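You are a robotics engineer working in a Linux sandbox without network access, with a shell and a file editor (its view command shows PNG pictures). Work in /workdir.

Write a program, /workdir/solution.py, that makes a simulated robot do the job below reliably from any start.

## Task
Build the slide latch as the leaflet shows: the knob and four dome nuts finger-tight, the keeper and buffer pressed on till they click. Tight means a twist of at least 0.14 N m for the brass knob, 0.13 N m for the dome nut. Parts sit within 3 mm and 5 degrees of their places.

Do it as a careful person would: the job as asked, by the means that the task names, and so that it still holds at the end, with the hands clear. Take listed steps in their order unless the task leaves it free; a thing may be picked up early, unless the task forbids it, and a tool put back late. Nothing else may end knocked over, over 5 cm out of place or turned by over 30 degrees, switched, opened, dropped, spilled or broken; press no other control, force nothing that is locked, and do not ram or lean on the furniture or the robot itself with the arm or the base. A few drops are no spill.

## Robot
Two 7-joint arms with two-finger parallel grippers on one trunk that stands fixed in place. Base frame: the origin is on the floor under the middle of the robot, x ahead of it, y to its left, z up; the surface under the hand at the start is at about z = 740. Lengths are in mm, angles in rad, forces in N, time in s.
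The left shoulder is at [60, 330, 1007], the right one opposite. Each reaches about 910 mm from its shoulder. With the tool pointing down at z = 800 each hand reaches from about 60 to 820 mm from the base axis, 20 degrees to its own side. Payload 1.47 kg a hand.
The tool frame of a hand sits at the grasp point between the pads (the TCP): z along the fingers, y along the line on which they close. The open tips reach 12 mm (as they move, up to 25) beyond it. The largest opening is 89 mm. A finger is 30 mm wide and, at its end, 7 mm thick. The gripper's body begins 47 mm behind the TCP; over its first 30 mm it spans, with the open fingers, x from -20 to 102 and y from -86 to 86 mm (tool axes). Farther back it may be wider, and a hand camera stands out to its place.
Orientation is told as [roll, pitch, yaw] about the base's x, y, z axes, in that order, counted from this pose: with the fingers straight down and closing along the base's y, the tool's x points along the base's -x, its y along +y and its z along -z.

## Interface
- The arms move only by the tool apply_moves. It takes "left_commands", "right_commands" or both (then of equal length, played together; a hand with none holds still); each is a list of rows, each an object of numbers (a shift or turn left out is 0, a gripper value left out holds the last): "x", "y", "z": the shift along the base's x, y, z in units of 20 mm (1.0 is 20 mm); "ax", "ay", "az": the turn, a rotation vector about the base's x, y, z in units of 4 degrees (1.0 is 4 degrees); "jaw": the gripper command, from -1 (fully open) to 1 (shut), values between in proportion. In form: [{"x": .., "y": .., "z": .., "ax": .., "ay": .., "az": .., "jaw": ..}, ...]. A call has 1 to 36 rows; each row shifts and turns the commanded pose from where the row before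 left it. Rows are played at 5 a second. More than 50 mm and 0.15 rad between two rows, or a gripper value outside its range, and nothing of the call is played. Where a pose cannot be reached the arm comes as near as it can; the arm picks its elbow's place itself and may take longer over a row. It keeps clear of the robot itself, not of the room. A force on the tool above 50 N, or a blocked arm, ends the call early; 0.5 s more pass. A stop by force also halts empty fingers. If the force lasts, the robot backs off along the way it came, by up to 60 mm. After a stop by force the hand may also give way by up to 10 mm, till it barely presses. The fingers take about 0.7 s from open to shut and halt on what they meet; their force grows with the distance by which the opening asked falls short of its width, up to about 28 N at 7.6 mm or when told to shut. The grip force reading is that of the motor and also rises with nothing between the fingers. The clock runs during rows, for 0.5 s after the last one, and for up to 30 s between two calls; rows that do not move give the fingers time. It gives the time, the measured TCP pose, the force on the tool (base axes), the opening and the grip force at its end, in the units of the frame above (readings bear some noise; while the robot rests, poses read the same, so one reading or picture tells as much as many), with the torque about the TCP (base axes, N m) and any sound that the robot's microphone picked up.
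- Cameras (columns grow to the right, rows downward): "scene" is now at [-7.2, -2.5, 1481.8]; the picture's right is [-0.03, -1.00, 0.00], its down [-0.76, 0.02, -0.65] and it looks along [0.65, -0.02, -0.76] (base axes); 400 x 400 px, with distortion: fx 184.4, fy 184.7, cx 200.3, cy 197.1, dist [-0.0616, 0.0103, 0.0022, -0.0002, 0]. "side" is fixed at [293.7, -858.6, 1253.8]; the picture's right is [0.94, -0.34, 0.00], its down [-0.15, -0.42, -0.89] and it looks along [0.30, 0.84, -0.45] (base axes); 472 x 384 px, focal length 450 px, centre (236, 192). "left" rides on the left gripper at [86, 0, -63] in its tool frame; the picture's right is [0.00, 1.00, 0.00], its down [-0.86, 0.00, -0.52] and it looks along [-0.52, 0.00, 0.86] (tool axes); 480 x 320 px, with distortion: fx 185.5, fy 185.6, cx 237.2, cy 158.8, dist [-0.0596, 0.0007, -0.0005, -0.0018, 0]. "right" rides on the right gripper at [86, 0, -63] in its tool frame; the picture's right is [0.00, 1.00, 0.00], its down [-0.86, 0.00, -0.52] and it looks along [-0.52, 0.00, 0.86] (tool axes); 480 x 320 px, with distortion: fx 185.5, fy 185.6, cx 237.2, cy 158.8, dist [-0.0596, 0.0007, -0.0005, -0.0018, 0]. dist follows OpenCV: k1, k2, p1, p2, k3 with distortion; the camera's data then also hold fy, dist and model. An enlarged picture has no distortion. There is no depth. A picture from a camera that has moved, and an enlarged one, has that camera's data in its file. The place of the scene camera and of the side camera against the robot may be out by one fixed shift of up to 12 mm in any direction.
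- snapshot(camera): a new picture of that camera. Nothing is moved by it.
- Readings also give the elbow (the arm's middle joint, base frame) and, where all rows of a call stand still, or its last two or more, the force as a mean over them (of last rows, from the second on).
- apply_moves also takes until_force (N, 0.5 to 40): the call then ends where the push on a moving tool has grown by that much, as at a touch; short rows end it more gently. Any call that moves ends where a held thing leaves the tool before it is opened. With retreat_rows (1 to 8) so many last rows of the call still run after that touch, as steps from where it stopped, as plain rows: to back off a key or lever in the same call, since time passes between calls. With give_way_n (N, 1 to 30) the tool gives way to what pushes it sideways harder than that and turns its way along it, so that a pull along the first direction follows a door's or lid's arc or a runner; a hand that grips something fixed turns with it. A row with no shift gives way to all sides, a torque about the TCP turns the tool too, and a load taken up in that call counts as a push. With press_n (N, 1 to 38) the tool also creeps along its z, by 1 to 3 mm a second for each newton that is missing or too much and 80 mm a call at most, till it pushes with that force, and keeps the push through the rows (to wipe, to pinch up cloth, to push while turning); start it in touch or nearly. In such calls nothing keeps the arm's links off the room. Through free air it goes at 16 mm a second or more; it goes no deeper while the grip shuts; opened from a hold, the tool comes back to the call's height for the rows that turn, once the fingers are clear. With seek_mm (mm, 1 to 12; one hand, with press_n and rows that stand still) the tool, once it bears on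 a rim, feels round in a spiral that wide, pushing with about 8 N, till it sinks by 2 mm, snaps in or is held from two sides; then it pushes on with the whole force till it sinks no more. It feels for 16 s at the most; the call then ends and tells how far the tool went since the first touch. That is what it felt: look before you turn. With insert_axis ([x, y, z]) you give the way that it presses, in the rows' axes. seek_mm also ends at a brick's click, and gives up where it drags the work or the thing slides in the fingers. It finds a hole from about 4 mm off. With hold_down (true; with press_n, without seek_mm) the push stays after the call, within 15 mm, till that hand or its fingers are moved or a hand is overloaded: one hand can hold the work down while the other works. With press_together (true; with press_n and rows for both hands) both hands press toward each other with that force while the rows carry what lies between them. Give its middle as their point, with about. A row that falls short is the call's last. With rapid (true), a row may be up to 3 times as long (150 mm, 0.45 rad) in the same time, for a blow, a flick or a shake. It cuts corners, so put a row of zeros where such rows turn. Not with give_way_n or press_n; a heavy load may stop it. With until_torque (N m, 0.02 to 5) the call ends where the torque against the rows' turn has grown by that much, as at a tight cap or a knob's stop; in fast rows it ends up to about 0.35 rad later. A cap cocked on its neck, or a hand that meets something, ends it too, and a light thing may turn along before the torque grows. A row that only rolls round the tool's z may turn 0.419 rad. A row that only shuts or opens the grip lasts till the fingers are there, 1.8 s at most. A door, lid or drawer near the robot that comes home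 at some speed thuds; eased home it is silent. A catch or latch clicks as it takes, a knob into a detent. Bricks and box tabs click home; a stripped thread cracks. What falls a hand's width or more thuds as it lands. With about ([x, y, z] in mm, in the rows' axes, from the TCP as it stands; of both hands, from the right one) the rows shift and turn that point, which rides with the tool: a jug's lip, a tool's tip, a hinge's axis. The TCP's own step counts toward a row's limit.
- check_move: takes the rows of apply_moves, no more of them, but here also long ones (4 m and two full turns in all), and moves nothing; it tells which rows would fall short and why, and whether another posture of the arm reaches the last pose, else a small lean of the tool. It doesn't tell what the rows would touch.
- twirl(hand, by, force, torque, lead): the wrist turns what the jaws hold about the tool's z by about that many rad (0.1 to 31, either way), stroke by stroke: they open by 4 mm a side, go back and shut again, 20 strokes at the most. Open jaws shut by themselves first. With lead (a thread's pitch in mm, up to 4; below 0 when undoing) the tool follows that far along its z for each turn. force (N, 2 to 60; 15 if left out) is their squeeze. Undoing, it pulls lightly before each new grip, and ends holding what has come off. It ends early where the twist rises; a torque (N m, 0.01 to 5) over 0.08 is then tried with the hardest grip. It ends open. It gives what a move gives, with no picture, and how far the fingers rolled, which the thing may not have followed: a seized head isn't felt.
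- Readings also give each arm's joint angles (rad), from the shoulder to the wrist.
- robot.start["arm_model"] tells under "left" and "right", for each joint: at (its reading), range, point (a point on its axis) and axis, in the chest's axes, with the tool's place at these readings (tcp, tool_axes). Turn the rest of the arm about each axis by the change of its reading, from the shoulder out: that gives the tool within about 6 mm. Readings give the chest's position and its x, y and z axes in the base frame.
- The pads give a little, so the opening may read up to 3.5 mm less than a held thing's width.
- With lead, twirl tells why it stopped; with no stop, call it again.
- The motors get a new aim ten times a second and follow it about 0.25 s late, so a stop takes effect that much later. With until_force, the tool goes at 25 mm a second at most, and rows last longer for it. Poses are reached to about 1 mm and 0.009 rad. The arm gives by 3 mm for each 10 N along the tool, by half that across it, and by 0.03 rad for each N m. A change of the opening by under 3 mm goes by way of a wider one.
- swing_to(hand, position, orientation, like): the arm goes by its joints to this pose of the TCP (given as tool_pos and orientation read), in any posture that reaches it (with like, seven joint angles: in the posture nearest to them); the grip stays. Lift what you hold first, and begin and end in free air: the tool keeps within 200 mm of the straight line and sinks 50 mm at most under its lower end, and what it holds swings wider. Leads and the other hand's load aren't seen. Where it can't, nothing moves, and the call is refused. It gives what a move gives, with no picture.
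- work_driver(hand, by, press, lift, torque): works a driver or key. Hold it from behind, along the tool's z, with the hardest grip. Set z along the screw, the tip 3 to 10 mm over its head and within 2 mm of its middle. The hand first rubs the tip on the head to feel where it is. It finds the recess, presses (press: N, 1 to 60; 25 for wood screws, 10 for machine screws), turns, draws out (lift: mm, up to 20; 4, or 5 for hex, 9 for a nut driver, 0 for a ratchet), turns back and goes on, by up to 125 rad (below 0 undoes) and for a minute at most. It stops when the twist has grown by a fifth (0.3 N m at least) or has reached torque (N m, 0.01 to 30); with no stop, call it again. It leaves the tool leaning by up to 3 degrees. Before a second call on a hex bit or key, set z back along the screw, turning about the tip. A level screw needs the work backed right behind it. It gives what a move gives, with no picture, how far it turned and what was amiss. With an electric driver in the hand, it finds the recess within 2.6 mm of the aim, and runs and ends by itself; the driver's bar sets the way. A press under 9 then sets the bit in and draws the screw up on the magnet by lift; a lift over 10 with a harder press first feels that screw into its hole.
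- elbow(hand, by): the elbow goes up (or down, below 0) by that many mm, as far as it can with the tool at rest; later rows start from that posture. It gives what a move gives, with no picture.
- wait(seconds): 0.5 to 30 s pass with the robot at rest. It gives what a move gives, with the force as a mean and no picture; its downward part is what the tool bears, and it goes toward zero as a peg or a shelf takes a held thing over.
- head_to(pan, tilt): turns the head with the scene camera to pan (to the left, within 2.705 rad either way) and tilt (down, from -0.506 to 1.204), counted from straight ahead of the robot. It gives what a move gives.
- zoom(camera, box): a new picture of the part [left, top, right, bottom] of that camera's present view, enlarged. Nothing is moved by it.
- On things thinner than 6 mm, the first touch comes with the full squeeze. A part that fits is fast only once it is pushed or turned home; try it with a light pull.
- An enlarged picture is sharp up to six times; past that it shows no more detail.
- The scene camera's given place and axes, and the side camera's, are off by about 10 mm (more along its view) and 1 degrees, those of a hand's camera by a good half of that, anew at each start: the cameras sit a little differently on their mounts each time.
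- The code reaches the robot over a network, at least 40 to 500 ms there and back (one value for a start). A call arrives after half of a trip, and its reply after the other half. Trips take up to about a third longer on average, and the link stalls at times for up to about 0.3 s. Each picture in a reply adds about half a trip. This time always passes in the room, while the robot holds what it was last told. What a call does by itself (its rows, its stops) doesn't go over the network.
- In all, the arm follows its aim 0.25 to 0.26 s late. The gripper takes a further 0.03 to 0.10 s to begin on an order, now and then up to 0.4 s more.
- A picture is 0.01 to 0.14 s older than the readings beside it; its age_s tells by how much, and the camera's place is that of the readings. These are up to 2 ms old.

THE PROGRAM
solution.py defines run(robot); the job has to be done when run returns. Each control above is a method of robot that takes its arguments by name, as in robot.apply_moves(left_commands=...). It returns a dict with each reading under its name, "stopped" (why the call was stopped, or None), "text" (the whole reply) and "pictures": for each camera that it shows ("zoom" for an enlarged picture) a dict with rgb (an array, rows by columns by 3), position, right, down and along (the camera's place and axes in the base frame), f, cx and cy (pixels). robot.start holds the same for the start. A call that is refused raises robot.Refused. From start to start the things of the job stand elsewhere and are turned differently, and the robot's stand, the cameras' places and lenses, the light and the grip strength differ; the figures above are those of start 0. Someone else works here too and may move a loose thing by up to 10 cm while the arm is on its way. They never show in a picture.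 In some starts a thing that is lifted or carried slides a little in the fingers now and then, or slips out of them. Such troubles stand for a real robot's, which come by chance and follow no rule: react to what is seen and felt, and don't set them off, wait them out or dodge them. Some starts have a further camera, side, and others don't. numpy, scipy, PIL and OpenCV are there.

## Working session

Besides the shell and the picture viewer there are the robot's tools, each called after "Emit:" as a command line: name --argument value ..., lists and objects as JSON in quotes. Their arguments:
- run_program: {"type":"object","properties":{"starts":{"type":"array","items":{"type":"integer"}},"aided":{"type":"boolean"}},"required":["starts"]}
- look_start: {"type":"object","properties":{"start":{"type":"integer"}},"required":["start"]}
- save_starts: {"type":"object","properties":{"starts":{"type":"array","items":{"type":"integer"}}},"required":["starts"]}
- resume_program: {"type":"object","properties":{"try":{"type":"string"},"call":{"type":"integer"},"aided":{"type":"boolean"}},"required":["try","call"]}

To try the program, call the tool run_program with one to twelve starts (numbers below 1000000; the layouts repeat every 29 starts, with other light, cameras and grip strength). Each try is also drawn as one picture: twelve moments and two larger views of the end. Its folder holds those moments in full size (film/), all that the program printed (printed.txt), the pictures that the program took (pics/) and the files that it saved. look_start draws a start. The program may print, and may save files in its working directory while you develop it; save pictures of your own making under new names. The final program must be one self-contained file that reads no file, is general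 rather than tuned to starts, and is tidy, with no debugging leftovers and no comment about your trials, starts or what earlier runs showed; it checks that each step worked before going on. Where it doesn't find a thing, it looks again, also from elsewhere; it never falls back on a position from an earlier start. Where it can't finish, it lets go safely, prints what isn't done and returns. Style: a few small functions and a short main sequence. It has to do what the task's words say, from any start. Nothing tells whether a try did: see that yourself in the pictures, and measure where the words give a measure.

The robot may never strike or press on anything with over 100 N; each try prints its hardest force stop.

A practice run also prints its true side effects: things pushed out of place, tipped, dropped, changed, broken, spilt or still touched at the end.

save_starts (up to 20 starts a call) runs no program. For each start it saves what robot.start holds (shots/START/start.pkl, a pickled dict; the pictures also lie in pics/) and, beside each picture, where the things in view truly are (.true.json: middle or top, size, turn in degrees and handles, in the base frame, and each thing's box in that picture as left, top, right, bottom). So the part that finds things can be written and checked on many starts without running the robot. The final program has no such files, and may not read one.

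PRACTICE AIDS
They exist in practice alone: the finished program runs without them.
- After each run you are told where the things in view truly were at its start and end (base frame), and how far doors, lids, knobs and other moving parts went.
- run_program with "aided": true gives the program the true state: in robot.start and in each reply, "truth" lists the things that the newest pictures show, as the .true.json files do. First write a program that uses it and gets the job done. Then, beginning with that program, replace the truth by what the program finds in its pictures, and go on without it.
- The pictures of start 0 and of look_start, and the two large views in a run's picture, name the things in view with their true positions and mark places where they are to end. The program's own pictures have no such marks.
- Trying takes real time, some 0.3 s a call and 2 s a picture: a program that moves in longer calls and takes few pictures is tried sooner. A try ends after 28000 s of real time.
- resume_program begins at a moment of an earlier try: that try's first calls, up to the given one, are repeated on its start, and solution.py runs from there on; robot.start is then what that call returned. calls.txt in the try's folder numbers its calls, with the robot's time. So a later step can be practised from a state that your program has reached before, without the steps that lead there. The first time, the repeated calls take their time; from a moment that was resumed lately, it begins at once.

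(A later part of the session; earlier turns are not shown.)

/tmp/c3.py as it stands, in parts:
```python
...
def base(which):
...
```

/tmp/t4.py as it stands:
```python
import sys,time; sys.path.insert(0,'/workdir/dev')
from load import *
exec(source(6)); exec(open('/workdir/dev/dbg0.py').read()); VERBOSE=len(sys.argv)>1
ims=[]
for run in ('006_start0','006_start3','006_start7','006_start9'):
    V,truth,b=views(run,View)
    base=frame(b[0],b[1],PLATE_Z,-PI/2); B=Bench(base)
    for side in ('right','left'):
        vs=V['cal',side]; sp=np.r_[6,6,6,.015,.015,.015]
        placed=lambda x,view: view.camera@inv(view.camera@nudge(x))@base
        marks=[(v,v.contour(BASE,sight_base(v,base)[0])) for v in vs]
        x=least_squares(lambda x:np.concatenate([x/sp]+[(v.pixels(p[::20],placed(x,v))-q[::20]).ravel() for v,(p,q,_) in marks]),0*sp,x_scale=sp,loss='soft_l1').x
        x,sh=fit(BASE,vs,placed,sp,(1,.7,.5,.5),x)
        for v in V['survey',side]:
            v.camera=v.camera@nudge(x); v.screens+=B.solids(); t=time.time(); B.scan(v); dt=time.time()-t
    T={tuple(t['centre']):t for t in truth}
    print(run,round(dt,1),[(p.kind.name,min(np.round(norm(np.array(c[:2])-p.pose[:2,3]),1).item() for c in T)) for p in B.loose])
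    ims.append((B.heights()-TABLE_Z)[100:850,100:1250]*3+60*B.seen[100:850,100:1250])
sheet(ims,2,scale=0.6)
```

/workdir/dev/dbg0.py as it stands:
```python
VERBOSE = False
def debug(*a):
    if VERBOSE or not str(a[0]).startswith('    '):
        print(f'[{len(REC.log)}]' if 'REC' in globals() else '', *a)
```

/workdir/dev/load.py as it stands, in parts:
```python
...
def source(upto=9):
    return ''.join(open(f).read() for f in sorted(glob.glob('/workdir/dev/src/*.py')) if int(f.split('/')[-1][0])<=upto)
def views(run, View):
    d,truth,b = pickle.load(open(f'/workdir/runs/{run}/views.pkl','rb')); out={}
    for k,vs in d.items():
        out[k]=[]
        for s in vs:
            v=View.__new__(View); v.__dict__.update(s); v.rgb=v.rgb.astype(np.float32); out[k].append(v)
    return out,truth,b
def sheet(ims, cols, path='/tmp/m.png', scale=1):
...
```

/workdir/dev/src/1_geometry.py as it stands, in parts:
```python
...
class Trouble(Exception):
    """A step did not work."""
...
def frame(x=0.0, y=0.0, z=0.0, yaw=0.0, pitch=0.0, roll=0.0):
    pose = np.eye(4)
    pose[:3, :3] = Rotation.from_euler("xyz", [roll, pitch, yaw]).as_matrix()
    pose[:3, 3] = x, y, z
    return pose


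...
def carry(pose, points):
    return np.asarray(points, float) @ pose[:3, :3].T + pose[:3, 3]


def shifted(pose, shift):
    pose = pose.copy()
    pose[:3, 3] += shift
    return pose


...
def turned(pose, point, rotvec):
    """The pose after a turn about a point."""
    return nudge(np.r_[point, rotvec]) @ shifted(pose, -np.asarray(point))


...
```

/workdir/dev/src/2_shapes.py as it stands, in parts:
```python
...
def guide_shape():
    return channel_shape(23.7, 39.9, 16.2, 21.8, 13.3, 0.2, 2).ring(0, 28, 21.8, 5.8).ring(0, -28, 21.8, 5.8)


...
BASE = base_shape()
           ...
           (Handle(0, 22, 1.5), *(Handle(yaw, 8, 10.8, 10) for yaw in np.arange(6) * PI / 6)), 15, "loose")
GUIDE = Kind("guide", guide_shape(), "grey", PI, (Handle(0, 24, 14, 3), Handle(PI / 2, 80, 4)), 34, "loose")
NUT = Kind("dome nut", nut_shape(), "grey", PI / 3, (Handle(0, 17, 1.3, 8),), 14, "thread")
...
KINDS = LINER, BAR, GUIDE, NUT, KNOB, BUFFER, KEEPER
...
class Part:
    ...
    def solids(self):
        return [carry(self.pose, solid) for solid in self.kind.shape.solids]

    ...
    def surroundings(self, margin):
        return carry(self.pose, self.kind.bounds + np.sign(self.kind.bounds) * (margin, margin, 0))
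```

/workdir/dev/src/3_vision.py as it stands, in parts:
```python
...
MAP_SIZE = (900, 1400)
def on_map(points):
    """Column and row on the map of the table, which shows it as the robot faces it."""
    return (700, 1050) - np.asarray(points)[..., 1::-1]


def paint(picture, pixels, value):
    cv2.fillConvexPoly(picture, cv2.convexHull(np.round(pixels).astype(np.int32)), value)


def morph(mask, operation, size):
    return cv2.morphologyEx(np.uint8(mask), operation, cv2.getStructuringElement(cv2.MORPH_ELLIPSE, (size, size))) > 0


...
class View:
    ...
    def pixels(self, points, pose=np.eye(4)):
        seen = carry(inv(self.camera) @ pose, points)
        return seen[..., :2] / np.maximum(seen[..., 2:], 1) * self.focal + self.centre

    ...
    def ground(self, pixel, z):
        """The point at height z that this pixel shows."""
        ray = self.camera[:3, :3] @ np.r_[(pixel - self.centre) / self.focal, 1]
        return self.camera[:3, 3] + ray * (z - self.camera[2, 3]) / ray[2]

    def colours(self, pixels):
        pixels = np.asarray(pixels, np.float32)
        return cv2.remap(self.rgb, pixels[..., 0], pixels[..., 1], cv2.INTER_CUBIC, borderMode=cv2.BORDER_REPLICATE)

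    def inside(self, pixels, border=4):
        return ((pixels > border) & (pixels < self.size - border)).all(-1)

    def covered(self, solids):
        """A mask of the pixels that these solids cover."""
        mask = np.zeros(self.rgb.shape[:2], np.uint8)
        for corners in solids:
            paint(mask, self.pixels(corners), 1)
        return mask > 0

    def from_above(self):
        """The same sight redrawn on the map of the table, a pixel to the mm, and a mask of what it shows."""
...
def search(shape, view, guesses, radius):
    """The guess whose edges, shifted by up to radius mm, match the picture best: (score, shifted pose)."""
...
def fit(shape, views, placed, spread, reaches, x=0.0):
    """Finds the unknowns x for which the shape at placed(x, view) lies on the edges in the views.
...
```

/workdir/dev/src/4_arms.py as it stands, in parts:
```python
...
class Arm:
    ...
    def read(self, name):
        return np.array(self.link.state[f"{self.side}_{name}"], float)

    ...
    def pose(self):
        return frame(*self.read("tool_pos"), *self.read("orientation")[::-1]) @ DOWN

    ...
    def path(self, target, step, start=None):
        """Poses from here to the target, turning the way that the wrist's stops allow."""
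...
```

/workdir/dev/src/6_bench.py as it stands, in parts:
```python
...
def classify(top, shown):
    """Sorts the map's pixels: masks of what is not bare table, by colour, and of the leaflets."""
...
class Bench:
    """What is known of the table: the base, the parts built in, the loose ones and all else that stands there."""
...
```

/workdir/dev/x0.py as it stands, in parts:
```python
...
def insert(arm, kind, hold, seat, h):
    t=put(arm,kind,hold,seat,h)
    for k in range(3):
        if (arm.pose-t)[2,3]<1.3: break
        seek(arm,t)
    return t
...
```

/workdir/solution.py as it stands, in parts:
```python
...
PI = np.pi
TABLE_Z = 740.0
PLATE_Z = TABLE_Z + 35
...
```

```bash
cd /workdir; cp /tmp/t4.py dev/t4.py; python3 dev/t4.py v 2>&1 | sed -n 1,200p | awk '/006_start3/{f=1} f' | awk '/006_start9/{exit} {print}' | cut -c1-200
cat > /tmp/t8.py <<'E'
import sys,time; sys.path.insert(0,'/workdir/dev')
from load import *
exec(source(6))
ims=[]
for run,side,k in (('006_start7','right',0),('006_start0','right',0),('006_start9','right',1),('006_start9','right',0)):
    V,truth,b=views(run,View)
    v=V['survey',side][k]; B=Bench(frame(b[0],b[1],PLATE_Z,-PI/2)); v.screens+=B.solids()
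    top,shown=v.from_above(); odd,col,card=classify(top,shown)
    ys,xs=np.nonzero(shown); sl=np.s_[ys.min():ys.max(),xs.min():xs.max()]
    ims+= [top.rgb[sl],(np.dstack([col['red']|col['brass'],col['brass']|col['grey'],col['grey']])*200+40*shown[...,None])[sl]]
sheet(ims,4,scale=0.6)
E
python3 /tmp/t8.py
```

```text
006_start3 2.5 [('dome nut', 4.7), ('buffer', 0.7), ('knob', 1.5), ('dome nut', 3.2), ('slide bar', 0.8), ('dome nut', 1.7), ('guide', 0.5), ('dome nut', 1.0), ('keeper', 0.5), ('liner', 1.2), ('liner
     ? knob [ 763.24 -324.9 ] 0.23 0.11
     ? keeper [ 746.01 -336.73] 0.52 0.14
     ? liner [ 766.79 -328.25] 0.47 0.04
     ? guide [ 745.25 -331.61] 0.43 0.18
     ? slide bar [ 814.53 -113.49] 0.69 0.65
     ? guide [ 791.68 -131.24] 0.3 0.01
     ? slide bar [ 927.83 -229.69] 0.45 0.0
     ? slide bar [ 923.79 -233.53] 0.61 0.21
     ? guide [ 919.93 -232.68] 0.53 0.17
     ? buffer [ 562.65 -247.81] 0.94 0.77
     ? knob [ 641.06 -147.31] 0.87 0.8
     ? keeper [ 652.93 -128.52] 0.39 0.18
     ? liner [ 527.08 -181.77] 0.22 0.1
     ? dome nut [ 525.18 -185.76] 0.68 0.4
     ? liner [555.21 -93.95] 0.31 0.14
     ? dome nut [551.04 -93.24] 0.83 0.68
     ? liner [ 595.21 -340.91] 0.4 0.16
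     ? dome nut [ 595.26 -335.51] 0.65 0.4
     ? liner [597.35 -66.31] 0.38 0.17
     ? dome nut [598.71 -69.15] 0.88 0.73
     ? keeper [655.53 272.38] 0.44 0.18
     ? knob [696.39 363.04] 0.36 0.12
     ? liner [640.2  286.81] 0.56 0.31
     ? dome nut [641.46 284.55] 0.73 0.21
     ? liner [643.42  17.73] 0.56 0.48
     ? dome nut [642.86  21.42] 0.63 0.22
     ? liner [663.63 270.77] 0.54 0.02
     ? guide [650.68 249.46] 0.34 0.03
     ? dome nut [653.85 266.96] 0.5 0.0
     ? guide [720.58 354.03] 0.53 0.09
     ? guide [724.11 110.71] 0.97 0.85
     ? guide [806.39 -67.5 ] 0.72 0.62
     ? liner [831.92 166.31] 0.9 0.79
     ? dome nut [831.37 171.85] 0.55 0.17
     ? guide [925.28 -23.06] 0.38 0.16
     ? slide bar [892.72 -14.15] 0.62 0.32
     ? guide [893.84  18.17] 0.32 0.13
     ? guide [879.07 319.68] 0.44 0.16
     ? knob [650.05 286.08] 0.5 0.19
     ? keeper [649.2  286.84] 0.35 0.21
     ? liner [546.66 -90.89] 0.33 0.15
     ? dome nut [550.37 -91.27] 0.85 0.69
     ? liner [565.28 352.72] 0.4 0.13
     ? liner [595.94 -67.98] 0.4 0.19
     ? dome nut [598.03 -67.18] 0.87 0.72
     ? guide [615.26  93.33] 0.96 0.82
     ? liner [633.94 264.88] 0.56 0.03
     ? guide [619.61 267.33] 0.29 0.01
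     ? dome nut [641.38 260.16] 0.38 0.01
     ? liner [640.6   15.63] 0.83 0.68
     ? dome nut [637.58  13.69] 0.4 0.12
     ? liner [649.72 287.25] 0.58 0.43
     ? dome nut [648.94 286.5 ] 0.6 0.25
     ? liner [703.12 129.29] 0.45 0.18
006_start7 2.8 [('slide bar', 6.5), ('buffer', 1.0), ('knob', 1.3), ('dome nut', 5.8), ('dome nut', 3.7), ('guide', 0.3), ('guide', 40.2), ('liner', 0.7), ('dome nut', 1.0), ('dome nut', 0.2), ('guide
     ? knob [ 863.99 -217.19] 0.67 0.57
     ? liner [601.9  -74.94] 0.35 0.06
     ? dome nut [593.27 -80.82] 0.42 0.05
     ? liner [591.71  51.39] 0.51 0.31
     ? dome nut [592.58  52.86] 0.14 0.06
     ? liner [ 648.51 -268.13] 0.37 0.17
     ? dome nut [ 651.72 -270.87] 0.57 0.36
     ? liner [ 760.33 -183.63] 0.38 0.14
     ? dome nut [ 754.53 -184.65] 0.73 0.33
     ? slide bar [846.9  -70.06] 0.52 0.07
     ? slide bar [848.03 -10.08] 0.39 0.12
     ? guide [843.28 -42.47] 0.56 0.15
     ? buffer [514.62 -79.33] 0.82 0.66
     ? knob [579.63 -60.6 ] 0.16 0.06
     ? keeper [587.74 -47.66] 0.78 0.75
     ? liner [ 428.89 -152.2 ] 0.47 0.19
     ? dome nut [ 433.6 -150. ] 0.63 0.35
     ? liner [ 462.65 -327.03] 0.4 0.19
     ? dome nut [ 459.35 -326.32] 0.9 0.74
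     ? liner [457.91  -5.43] 0.85 0.66
     ? dome nut [455.07  -7.09] 0.4 0.12
     ? liner [ 650.91 -266.82] 0.18 0.08
```

View /tmp/m.png

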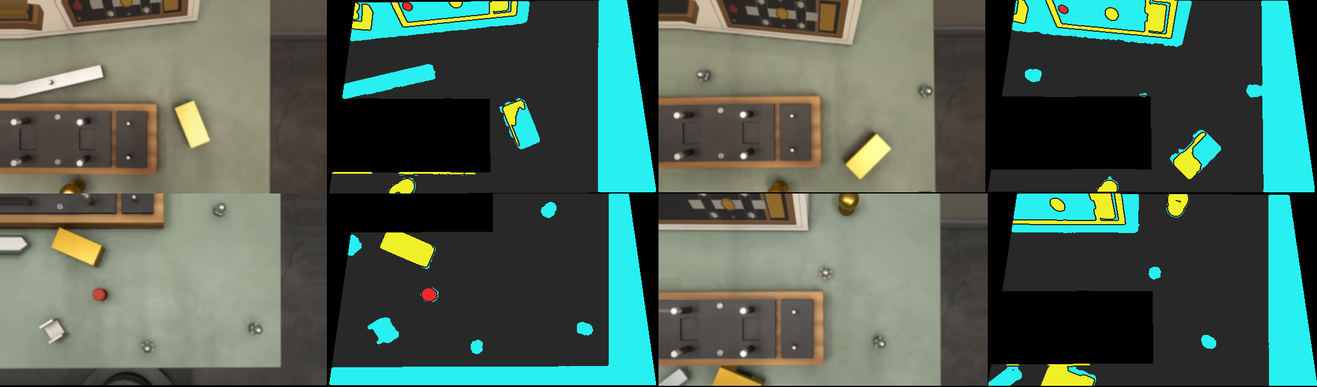

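```bash
cd /workdir; cat > dev/src/6_bench.py <<'E'
# ---------------------------------------------------------------- what lies on the table

class Sight:
    """A view redrawn on the map and sorted into bare table and all else."""

    def __init__(self, view):
        self.view = view
        self.top, shown = view.from_above()
        log = np.log(np.maximum(self.top.rgb, 0) + 10)
        light, green, warm = log.mean(2), log @ np.float32([-0.5, 1, -0.5]), log @ np.float32([0.5, 0, -0.5])
        plain = shown & (np.abs(warm) < 0.25) & (light > 4)
        if plain.sum() < 500:
            raise Trouble("no table in view")
        plain &= green >= np.percentile(green[plain], 60)
        light, green, warm = (tone - np.median(tone[plain]) for tone in (light, green, warm))
        edgy = morph(np.hypot(cv2.Sobel(light, -1, 1, 0), cv2.Sobel(light, -1, 0, 1)) > 0.45, cv2.MORPH_CLOSE, 5)
        odd = (np.hypot(green, warm / 1.5) > 0.052) | (light < -0.7) | (light > 0.45) | edgy
        shown = morph(shown, cv2.MORPH_ERODE, 7)
        odd = morph(morph(odd & shown, cv2.MORPH_CLOSE, 3), cv2.MORPH_OPEN, 5)
        table = np.zeros(MAP_SIZE, np.uint8)
        paint(table, np.argwhere(morph(shown & ~odd, cv2.MORPH_OPEN, 13) | plain & ~shown)[:, ::-1], 1)
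        self.frame = shown & table.any(0)
        self.pale = self.frame & odd & (light > -0.25)
        self.shown = shown & morph(table, cv2.MORPH_ERODE, 5)
        self.odd = self.shown & odd
        red, brass = (warm > 0.2) & (green < -0.25), (warm > 0.13) & (green > -0.1)
        self.colours = {"red": red, "brass": brass, "dark": (light < -0.25) & ~red & ~brass, "grey": ~red & ~brass}

    def outline(self, part):
        return self.top.covered(part.solids)

    def score(self, part):
        """How well the part's outline and colour agree with what is not bare table."""
        outline = self.outline(part)
        seen = outline & self.shown
        if seen.sum() < 0.7 * outline.sum() or self.colours[part.kind.colour][seen].mean() < 0.4:
            return 0.0
        return (seen & self.odd).sum() / (seen | self.odd & grown(outline, 7)).sum()

    def recognise(self, blob):
        """The part that explains the blob best, if any does."""
        best, found = 0.45, None
        for kind in KINDS:
            for guesses in self.guesses(kind, blob):
                for radius in (1.5, 0.25 * np.sqrt(blob.sum()) + 8):
                    part = Part(kind, search(kind.shape, self.view, guesses, radius)[1])
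                    score = locate(part, self.view, radius / 10) * self.score(part)
                    debug("    ?", kind.name, part.pose[:2, 3], round(score, 2), round(self.score(part), 2))
                    if score > best:
                        best, found = score, part
        return found

    def guesses(self, kind, blob):
        """Poses in which a part of this kind might make up the blob, in a list for each way that it can lie."""
        middle, sides, angle = cv2.minAreaRect(cv2.findNonZero(np.uint8(blob)))
        size = np.ptp(kind.bounds, axis=0)
        if not 0.7 < max(sides) / size.max() < 2.2 + 15 / size.max() or self.colours[kind.colour][blob].mean() < 0.2:
            return []
        if size[1] > 60:
            yaws = -np.radians(angle + 90 * (sides[1] > sides[0])) + np.arange(-7, 8) * 2.2 / size[1]
        else:
            yaws = np.arange(0, kind.period + 0.01, 0.13)
        x, y, _ = self.top.ground(np.array(middle), TABLE_Z + size[2] / 2)
        return [[frame(x, y, TABLE_Z, yaw) for yaw in yaws]]

    def parts(self):
        """Finds the parts, and strikes them from what is unexplained."""
        found, waiting = [], blobs(self.odd)
        while waiting:
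            blob = waiting.pop()
            part = self.recognise(blob)
            if part:
                found.append(part)
                self.odd &= ~grown(self.outline(part), 4)
                waiting += blobs(blob & morph(self.odd, cv2.MORPH_OPEN, 9))
        return found


def blobs(mask, least=130, most=9000):
    count, labels, stats, _ = cv2.connectedComponentsWithStats(np.uint8(mask))
    return [labels == label for label in range(1, count) if least < stats[label, cv2.CC_STAT_AREA] < most]


def locate(part, view, doubt=3.0):
    """Fits the pose of a part that lies on something level to the view; gives the share of its edges found."""
    start = part.pose

    def placed(x, _):
        return turned(shifted(start, (x[0], x[1], 0)), start[:3, 3] + (x[0], x[1], 0), (0, 0, x[2]))

    x, share = fit(part.kind.shape, [view], placed, (doubt, doubt, 0.05), (2, 1.5, 1, 1, 0.7, 0.5, 0.5))
    part.pose = placed(x, view)
    return share


class Bench:
    """What is known of the table: the base, the parts built in, the loose ones and all else that stands there."""

    def __init__(self, base):
        self.base = base
        self.built, self.loose = [], []
        self.table, self.clutter, self.card = np.zeros((3,) + MAP_SIZE, bool)

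    def solids(self):
        return [carry(self.base, solid) for solid in BASE.solids] + sum((part.solids for part in self.built), [])

    def scan(self, view):
        """Takes in all that the view shows."""
        sight = Sight(view)
        found = sight.parts()
        kept = [part for part in self.loose if (sight.odd | ~sight.shown)[sight.outline(part)].mean() > 0.6]
        self.loose = found + kept
        rest = ~grown(sight.top.covered(sum((part.solids for part in self.loose), [])), 4)
        card = morph(morph(sight.pale & rest, cv2.MORPH_CLOSE, 3), cv2.MORPH_OPEN, 9)
        card[int(on_map(self.base[:3, 3])[1]) - 60:] = False
        self.card[sight.frame] = sum(blobs(card, 2500, np.inf), np.zeros(MAP_SIZE, bool))[sight.frame]
        self.clutter[sight.shown] = morph(sight.odd & rest, cv2.MORPH_OPEN, 7)[sight.shown]
        self.table |= sight.shown

    def heights(self, without=None):
        """The map of how high things stand. The leaflets lean back from their feet."""
        heights = np.float32(TABLE_Z + 25 * self.clutter)
        behind = np.cumsum(np.maximum.accumulate(self.card[::-1]), 0)[::-1]
        heights = np.maximum(heights, np.float32(TABLE_Z + (behind > 0) * np.minimum(20 + 2.9 * behind, 275)))
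        solids = self.solids() + sum((part.solids for part in self.loose if part is not without), [])
        for corners in sorted(solids, key=lambda corners: corners[:, 2].max()):
            paint(heights, on_map(corners), corners[:, 2].max())
        return heights


def map_values(picture, points):
    columns, rows = np.clip(np.round(on_map(points)), 0, np.subtract(MAP_SIZE[::-1], 1)).astype(int).T
    return picture[rows, columns]


def clearance(heights, pose, points):
    """How far the points, carried by the pose, stay above all that stands on the table."""
    points = carry(pose, points)
    return (points[:, 2] - map_values(heights, points)).min()
E
python3 - <<'E'
import re
p='/workdir/dev/src/3_vision.py'; s=open(p).read()
s=s.replace('''def morph(mask, operation, size):
    return cv2.morphologyEx(np.uint8(mask), operation, cv2.getStructuringElement(cv2.MORPH_ELLIPSE, (size, size))) > 0
''','''def disc(size):
    return cv2.getStructuringElement(cv2.MORPH_ELLIPSE, (size, size))


def morph(mask, operation, size):
    return cv2.morphologyEx(np.uint8(mask), operation, disc(size)) > 0


def grown(mask, margin):
    return morph(mask, cv2.MORPH_DILATE, 2 * margin + 1)
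''')
open(p,'w').write(s)
p='/workdir/dev/src/2_shapes.py'; s=open(p).read()
s=s.replace('guide_shape(), "grey"','guide_shape(), "dark"')
open(p,'w').write(s)
E
sed -i 's/B.seen/B.table/' dev/t4.py; python3 dev/t4.py
```

```text
006_start0 3.5 [('guide', 2.2), ('slide bar', 2.9), ('liner', 2.9), ('guide', 1.0), ('dome nut', 1.2), ('dome nut', 1.8), ('buffer', 0.4), ('liner', 0.5), ('knob', 0.9), ('keeper', 1.4), ('dome nut', 1.0)]
006_start3 2.6 [('liner', 1.3), ('liner', 1.2), ('keeper', 0.5), ('guide', 0.2), ('guide', 0.5), ('dome nut', 1.0), ('slide bar', 0.6), ('dome nut', 1.8), ('buffer', 0.7), ('knob', 1.5)]
006_start7 3.5 [('dome nut', 0.9), ('dome nut', 0.2), ('guide', 0.1), ('liner', 0.5), ('guide', 0.5), ('liner', 0.8), ('buffer', 1.1), ('knob', 1.3), ('slide bar', 5.2)]
006_start9 2.5 [('guide', 1.3), ('slide bar', 1.1), ('liner', 1.2), ('guide', 1.1), ('dome nut', 1.4), ('liner', 0.4), ('buffer', 0.7), ('keeper', 0.8), ('dome nut', 0.6), ('knob', 1.0)]
```

View /tmp/m.png

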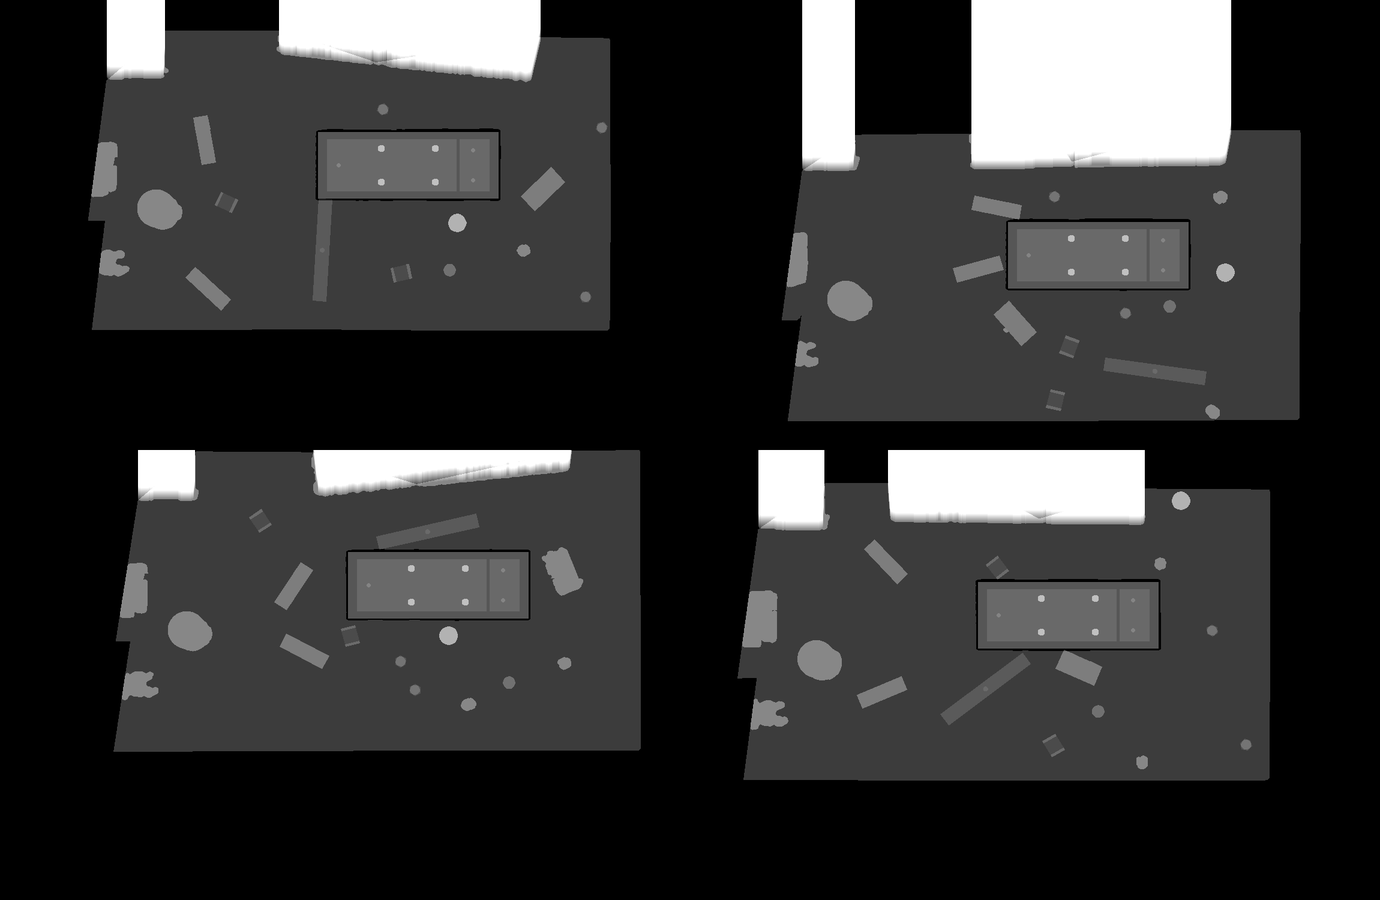

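```bash
cd /workdir; python3 dev/t4.py v 2>&1 | grep -E "dome nut \[|keeper \[|006_" | cut -c1-90 | awk '{printf "%s |", $0} /006_/{print ""}' | sed 's/    *? //g; s/dome nut/n/g' | cut -c1-2200
```

```text
n [ 588.07 -160.98] 0.0 0.0 |n [ 576.67 -153.07] 0.0 0.0 |keeper [ 635.06 -304.37] 0.64 0.85 |keeper [ 635.1 -304.5] 0.64 0.85 |n [ 738.23 -401.26] 0.46 0.81 |n [ 737.75 -402.74] 0.71 0.8 |n [767.46 -37.86] 0.74 0.83 |n [768.91 -39.31] 0.38 0.76 |n [ 456.81 -375.4 ] 0.41 0.74 |n [ 455.76 -375.53] 0.6 0.79 |n [ 500.52 -147.78] 0.0 0.0 |n [ 500.96 -146.18] 0.0 0.0 |n [498.03 -68.08] 0.21 0.42 |n [492.28 -70.23] 0.24 0.43 |n [ 530.36 -269.38] 0.34 0.65 |n [ 532.21 -266.68] 0.35 0.53 |n [ 584.05 -156.67] 0.0 0.0 |n [ 585.17 -155.19] 0.0 0.0 |keeper [ 634.91 -304.8 ] 0.75 0.92 |keeper [ 635.27 -304.61] 0.83 0.93 |n [605.25  60.85] 0.06 0.46 |n [607.14  59.23] 0.0 0.0 |keeper [607.6  326.54] 0.25 0.72 |keeper [607.76 322.86] 0.22 0.72 |n [609.39 221.45] 0.16 0.4 |n [611.8  227.26] 0.22 0.41 |keeper [667.64 412.31] 0.21 0.78 |keeper [676.6 433.1] 0.0 0.0 |n [768.09 -36.69] 0.51 0.76 |n [768.23 -37.81] 0.65 0.77 |n [491.42 -52.91] 0.12 0.29 |n [499.53 -60.21] 0.15 0.45 |n [513.81 405.26] 0.09 0.32 |n [514.19 409.43] 0.17 0.36 |keeper [597.61 331.69] 0.24 0.66 |keeper [609.04 329.39] 0.21 0.65 |n [615.11 221.91] 0.18 0.41 |n [614.21 219.83] 0.19 0.41 |keeper [655.38 403.9 ] 0.0 0.0 |keeper [660.83 415.03] 0.0 0.0 |n [680.91 249.27] 0.2 0.49 |n [684.57 257.82] 0.0 0.0 |006_start0 3.3 [('guide', 2.2), ('slide bar', 2.9), ('liner', 2.9), ('guide', 1.0), ('dome |
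n [ 434.83 -126.75] 0.23 0.5 |n [ 432.51 -124.14] 0.0 0.0 |n [ 443.14 -198.86] 0.0 0.0 |n [ 435.96 -198.62] 0.0 0.0 |n [ 490.84 -297.26] 0.0 0.0 |n [ 489.32 -297.64] 0.0 0.0 |n [ 621.52 -280.91] 0.36 0.73 |n [ 622.03 -279.44] 0.41 0.62 |n [623.93 -13.61] 0.33 0.72 |n [624.98  -9.47] 0.4 0.74 |n [ 264.74 -267.93] 0.36 0.71 |n [ 265.28 -268.16] 0.44 0.71 |n [285.89 -10.55] 0.24 0.44 |n [286.8  -12.03] 0.31 0.46 |n [375.46 -34.18] 0.2 0.45 |n [368.59 -32.38] 0.28 0.46 |n [ 428.47 -125.67] 0.43 0.76 |n [ 428.31 -125.27] 0.49 0.81 |n [ 441.56 -198.07] 0.0 0.0 |n [ 441.64 -198.21] 0.0 0.0 |n [442.15  75.71] 0.0 0.0 |n [430.28  63.67] 0.0 0.0 |keeper [439.33  74.95] 0.0 0.0 |keeper [452.09  62.06] 0.0 0.0 |keeper [451.82 331.13] 0.27 0.69 |keeper [453.88 331.02] 0.24 0.68 |keeper [516.66 411.16] 0.19 0.75 |keeper [513.66 433.4 ] 0.0 0.0 |n [622.97  -6.24] 0.56 0.72 |n [622.72  -7.08] 0.68 0.74 |n [281.8   -7.17] 0.22 0.44 |n [281.38  -7.22] 0.23 0.43 |n [361.97 399.65] 0.09 0.26 |n [362.22 409.88] 0.17 0.44 |n [371.14 -31.23] 0.22 0.45 |n [370.28 -31.12] 0.25 0.45 |keeper [411.5  58.5] 0.53 0.86 |keeper [411.38  58.39] 0.55 0.86 |keeper [445.92 330.33] 0.23 0.68 |keeper [457.72 329.77] 0.25 0.63 |006_start3 2.2 [('liner', 1.3), ('liner', 1.2), ('keeper', 0.5), ('guide', 0.2), ('guide', |
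keeper [ 745.64 -336.84] 0.44 0.85 |keeper [ 745.99 -336.74] 0.44 0.86 |n [ 525.15 -185.12] 0.38 0.61 |n [ 525.19 -185.78] 0.4 0.58 |n [550.22 -94.56] 0.43 0.81 |n [550.92 -93.37] 0.68 0.82 |n [ 562.54 -246.99] 0.0 0.0 |n [ 562.78 -247.02] 0.0 0.0 |n [ 593.19 -337.13] 0.45 0.72 |n [ 595.24 -335.53] 0.39 0.61 |n [598.8  -69.35] 0.71 0.83 |n [598.71 -69.15] 0.73 0.82 |keeper [ 644.99 -145.33] 0.17 0.5 |keeper [ 652.85 -128.29] 0.22 0.58 |n [ 718.42 -341.94] 0.0 0.0 |n [ 727.48 -359.41] 0.0 0.0 |keeper [ 718.49 -341.58] 0.0 0.0 |keeper [ 725.43 -358.49] 0.0 0.0 |n [637.78 114.89] 0.21 0.53 |n [630.25 123.79] 0.0 0.0 |n [ 642.16 -128.97] 0.16 0.5 |n [ 641.42 -135.66] 0.0 0.0 |n [644.52  21.18] 0.17 0.44 |n [642.68  21.5 ] 0.27 0.45 |keeper [653.86 276.41] 0.28 0.73 |keeper [653.18 273.15] 0.25 0.74 |keeper [714.7  363.27] 0.36 0.79 |keeper [725.32 382.78] 0.0 0.0 |n [831.28 168.97] 0.15 0.39 |n [831.35 171.86] 0.23 0.41 |n [550.61 -91.23] 0.69 0.81 |n [550.38 -91.26] 0.69 0.81 |n [598.46 -66.31] 0.67 0.81 |n [598.04 -67.17] 0.72 0.82 |n [640.38  14.78] 0.22 0.41 |n [637.42  13.6 ] 0.18 0.43 |keeper [645.51 281.11] 0.25 0.66 |keeper [649.07 287.51] 0.22 0.62 |keeper [706.96 353.83] 0.0 0.0 |keeper [709.21 363.91] 0.0 0.0 |006_start7 3.3 [('n', 0.9), ('n', 0.2), ('guide', 0.1), ('liner', 0.5), ('gu |
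n [594.69  50.78] 0.08 0.57 |n [593.72  51.7 ] 0.08 0.56 |keeper [599.76 -50.37] 0.0 0.0 |keeper [582.62 -48.49] 0.0 0.0 |n [ 652.49 -269.92] 0.38 0.62 |n [ 651.72 -270.88] 0.37 0.64 |n [ 761.3  -181.44] 0.33 0.74 |n [ 754.54 -184.64] 0.34 0.46 |n [ 433.11 -151.63] 0.35 0.68 |n [ 433.59 -150.03] 0.35 0.55 |n [ 459.66 -326.26] 0.64 0.79 |n [ 459.36 -326.32] 0.73 0.82 |n [455.25  -6.41] 0.16 0.41 |n [455.1   -7.08] 0.18 0.42 |n [514.69 -77.9 ] 0.0 0.0 |n [514.69 -76.15] 0.0 0.0 |n [592.8   36.56] 0.24 0.57 |n [595.19  45.45] 0.0 0.0 |keeper [586.65 -47.78] 0.55 0.92 |keeper [587.65 -47.62] 0.73 0.92 |n [ 649.34 -269.5 ] 0.71 0.81 |n [ 649.58 -269.76] 0.71 0.79 |keeper [603.51 379.83] 0.26 0.73 |keeper [605.87 383.63] 0.31 0.65 |keeper [668.21 478.85] 0.29 0.76 |keeper [675.67 483.6 ] 0.43 0.71 |n [756.59  89.73] 0.2 0.44 |n [757.15  89.37] 0.22 0.44 |n [457.26   4.26] 0.23 0.51 |n [447.97  -4.91] 0.37 0.63 |keeper [597.19 381.67] 0.27 0.68 |keeper [600.3  387.25] 0.25 0.62 |n [650.47 457.25] 0.21 0.46 |n [637.73 463.59] 0.32 0.66 |keeper [651.49 456.04] 0.0 0.0 |keeper [659.86 463.17] 0.0 0.0 |006_start9 2.3 [('guide', 1.3), ('slide bar', 1.1), ('liner', 1.2), ('guide', 1.1), ('dome |
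```

```bash
cd /workdir; python3 - <<'E'
p='/workdir/dev/src/6_bench.py'; s=open(p).read()
a=s.index('    def outline(self, part):'); b=s.index('    def guesses(self')
s=s[:a]+'''    def outline(self, part):
        return grown(self.top.covered(part.solids), 1)

    def overlap(self, part):
        """How well the part's outline and colour agree with what is not bare table."""
        outline = self.outline(part)
        seen = outline & self.shown
        whole = seen.sum() > 0.6 * outline.sum() and self.view.inside(self.view.pixels(part.surroundings(6))).all()
        if not whole or self.colours[part.kind.colour][seen].mean() < 0.3:
            return 0.0
        return (seen & self.odd).sum() / (seen | self.odd & grown(outline, 8)).sum()

    def recognise(self, blob):
        """The part that explains the blob best, if any does."""
        best, found = 0.63, None
        for kind in KINDS:
            for guesses in self.guesses(kind, blob):
                for radius in (1, 0.25 * np.sqrt(blob.sum()) + 8):
                    part = Part(kind, search(kind.shape, self.view, guesses, radius)[1])
                    share = locate(part, self.view, radius / 10)
                    score = self.overlap(part) * (0.6 + 0.4 * share)
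                    debug("    ?", kind.name, part.pose[:2, 3], round(score, 2), round(share, 2), round(self.overlap(part), 2))
                    if score > best:
                        best, found = score, part
        return found

'''+s[b:]
s=s.replace('self.odd &= ~grown(self.outline(part), 4)','self.odd &= ~grown(self.outline(part), 3)')
open(p,'w').write(s)
E
python3 dev/t4.py v 2>&1 | awk '/006_/{print} /\?/{ if ($(NF-2)>0.5) printf "%s |", $0}' | sed 's/    *? //g; s/dome nut/n/g' | cut -c1-2600
```

```text
keeper [ 635.03 -303.2 ] 0.84 0.86 0.89 |keeper [ 635.1 -304.5] 0.8 0.75 0.89 |n [ 738.22 -400.2 ] 0.69 0.53 0.85 |n [ 737.75 -402.74] 0.85 0.88 0.9 |n [767.37 -39.  ] 0.74 0.63 0.87 |n [768.91 -39.31] 0.64 0.5 0.8 |n [ 456.82 -374.32] 0.67 0.54 0.82 |n [ 455.76 -375.53] 0.79 0.76 0.87 |buffer [ 500.42 -149.59] 0.86 0.82 0.93 |buffer [ 500.36 -149.  ] 0.85 0.82 0.91 |liner [495.08 -68.32] 0.91 0.95 0.93 |liner [495.3  -68.37] 0.91 0.95 0.93 |n [ 531.36 -270.3 ] 0.68 0.64 0.79 |liner [ 577.79 -158.79] 0.52 0.41 0.68 |knob [ 578.76 -161.64] 0.87 0.88 0.92 |knob [ 579.4 -161. ] 0.88 0.86 0.93 |guide [717.01 258.29] 0.72 0.64 0.83 |guide [717.03 259.36] 0.81 0.96 0.82 |guide [469.19 253.26] 0.89 0.96 0.91 |guide [469.27 253.06] 0.89 0.96 0.91 |slide bar [531.3   63.94] 0.82 0.75 0.91 |slide bar [533.75  63.22] 0.87 0.85 0.92 |liner [612.81 223.95] 0.78 0.64 0.91 |liner [612.94 223.12] 0.83 0.75 0.93 |006_start0 3.3 [('guide', 2.3), ('slide bar', 2.9), ('liner', 2.9), ('guide', 1.1), ('n', 1.8), ('buffer', 0.7), ('liner', 0.3), ('n', 0.9), ('knob', 1.4), ('keeper', 1.3), ('n', 1.0), ('n', 1.1)]
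knob [ 496.  -292.1] 0.86 0.89 0.9 |knob [ 495.78 -292.6 ] 0.87 0.88 0.91 |n [ 621.52 -280.89] 0.6 0.49 0.76 |n [ 622.03 -279.44] 0.54 0.66 0.63 |n [ 265.8  -268.89] 0.71 0.62 0.83 |n [ 265.28 -268.16] 0.67 0.63 0.78 |slide bar [ 331.67 -174.51] 0.82 0.68 0.94 |slide bar [ 331.6  -174.29] 0.82 0.67 0.94 |liner [372.84 -33.93] 0.84 0.81 0.91 |liner [373.21 -33.18] 0.89 0.88 0.93 |n [ 428.45 -125.67] 0.65 0.57 0.79 |n [ 428.31 -125.27] 0.71 0.6 0.84 |buffer [ 439.93 -198.9 ] 0.93 0.93 0.96 |buffer [ 439.7  -198.98] 0.93 0.94 0.96 |guide [502.92 120.65] 0.72 0.67 0.84 |guide [502.09 120.63] 0.82 0.95 0.84 |guide [604.52  89.14] 0.93 0.93 0.96 |guide [604.58  89.2 ] 0.94 0.94 0.96 |n [622.97  -6.21] 0.73 0.78 0.8 |n [622.72  -7.08] 0.79 0.93 0.82 |liner [283.5   -8.75] 0.92 0.95 0.94 |liner [283.23  -8.82] 0.93 0.93 0.96 |keeper [411.52  58.52] 0.73 0.6 0.87 |keeper [411.38  58.39] 0.75 0.64 0.88 |006_start3 2.5 [('liner', 1.2), ('keeper', 0.5), ('guide', 0.6), ('guide', 0.5), ('n', 1.0), ('n', 2.8), ('slide bar', 0.6), ('liner', 0.3), ('n', 1.8), ('buffer', 0.7), ('knob', 1.8)]
keeper [ 746.69 -335.67] 0.75 0.59 0.9 |keeper [ 745.99 -336.74] 0.71 0.52 0.88 |n [ 526.22 -184.11] 0.62 0.57 0.75 |n [ 525.19 -185.78] 0.53 0.68 0.61 |n [550.22 -94.58] 0.69 0.51 0.86 |n [550.92 -93.37] 0.86 0.83 0.93 |buffer [ 562.57 -247.89] 0.91 0.93 0.94 |buffer [ 562.65 -247.81] 0.91 0.94 0.93 |n [ 595.08 -338.11] 0.65 0.6 0.78 |n [ 595.24 -335.53] 0.53 0.65 0.62 |knob [ 641.   -147.69] 0.89 0.84 0.95 |knob [ 641.07 -147.31] 0.88 0.86 0.94 |guide [723.44 111.02] 0.93 0.95 0.95 |guide [724.1  110.71] 0.94 0.97 0.95 |liner [832.24 166.08] 0.89 0.9 0.93 |liner [831.92 166.31] 0.89 0.91 0.92 |n [598.49 -65.25] 0.72 0.55 0.87 |n [598.04 -67.17] 0.88 0.88 0.92 |guide [614.88  93.07] 0.9 0.96 0.92 |guide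 [615.26  93.32] 0.91 0.96 0.93 |liner [641.6   15.37] 0.78 0.66 0.9 |liner [640.6   15.63] 0.83 0.83 0.89 |liner [702.02 127.55] 0.54 0.53 0.67 |006_start7 2.9 [('n', 0.2), ('guide', 0.4), ('liner', 0.5), ('guide', 0.3), ('liner', 0.9), ('n', 1.4), ('buffer', 1.1), ('n', 1.4), ('knob', 1.7), ('keeper', 0.5)]
n [ 651.44 -267.87] 0.64 0.62 0.76 |n [ 651.72 -270.88] 0.57 0.58 0.68 |n [ 760.33 -182.33] 0.77 0.81 0.84 |n [ 432.07 -152.64] 0.75 0.78 0.82 |n [ 459.79 -325.28] 0.77 0.73 0.87 |n [ 459.36 -326.32] 0.86 0.89 0.9 |liner [458.12  -5.88] 0.79 0.86 0.84 |liner [457.91  -5.43] 0.81 0.85 0.86 |buffer [514.61 -79.66] 0.89 0.82 0.95 |buffer [514.62 -79.36] 0.85 0.83 0.92 |keeper [586.68 -47.78] 0.82 0.63 0.97 |keeper [587.65 -47.62] 0.89 0.79 0.97 |liner [753.83  87.87] 0.82 0.75 0.91 |liner [754.16  88.24] 0.83 0.79 0.91 |guide [764.36 274.04] 0.89 0.93 0.92 |guide [764.32 274.07] 0.88 0.9 0.92 |guide [546.2  280.67] 0.91 0.97 0.92 |guide [546.29 281.08] 0.89 0.97 0.9 |slide bar [552.12 108.45] 0.83 0.69 0.94 |slide bar [552.09 107.92] 0.84 0.75 0.93 |006_start9 2.2 [('guide', 1.2), ('slide bar', 1.1), ('liner', 1.2), ('guide', 1.1), ('n', 1.7), ('n', 1.4), ('liner', 0.4), ('buffer', 0.7), ('keeper', 0.8), ('n', 3.2), ('n', 1.5)]
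```

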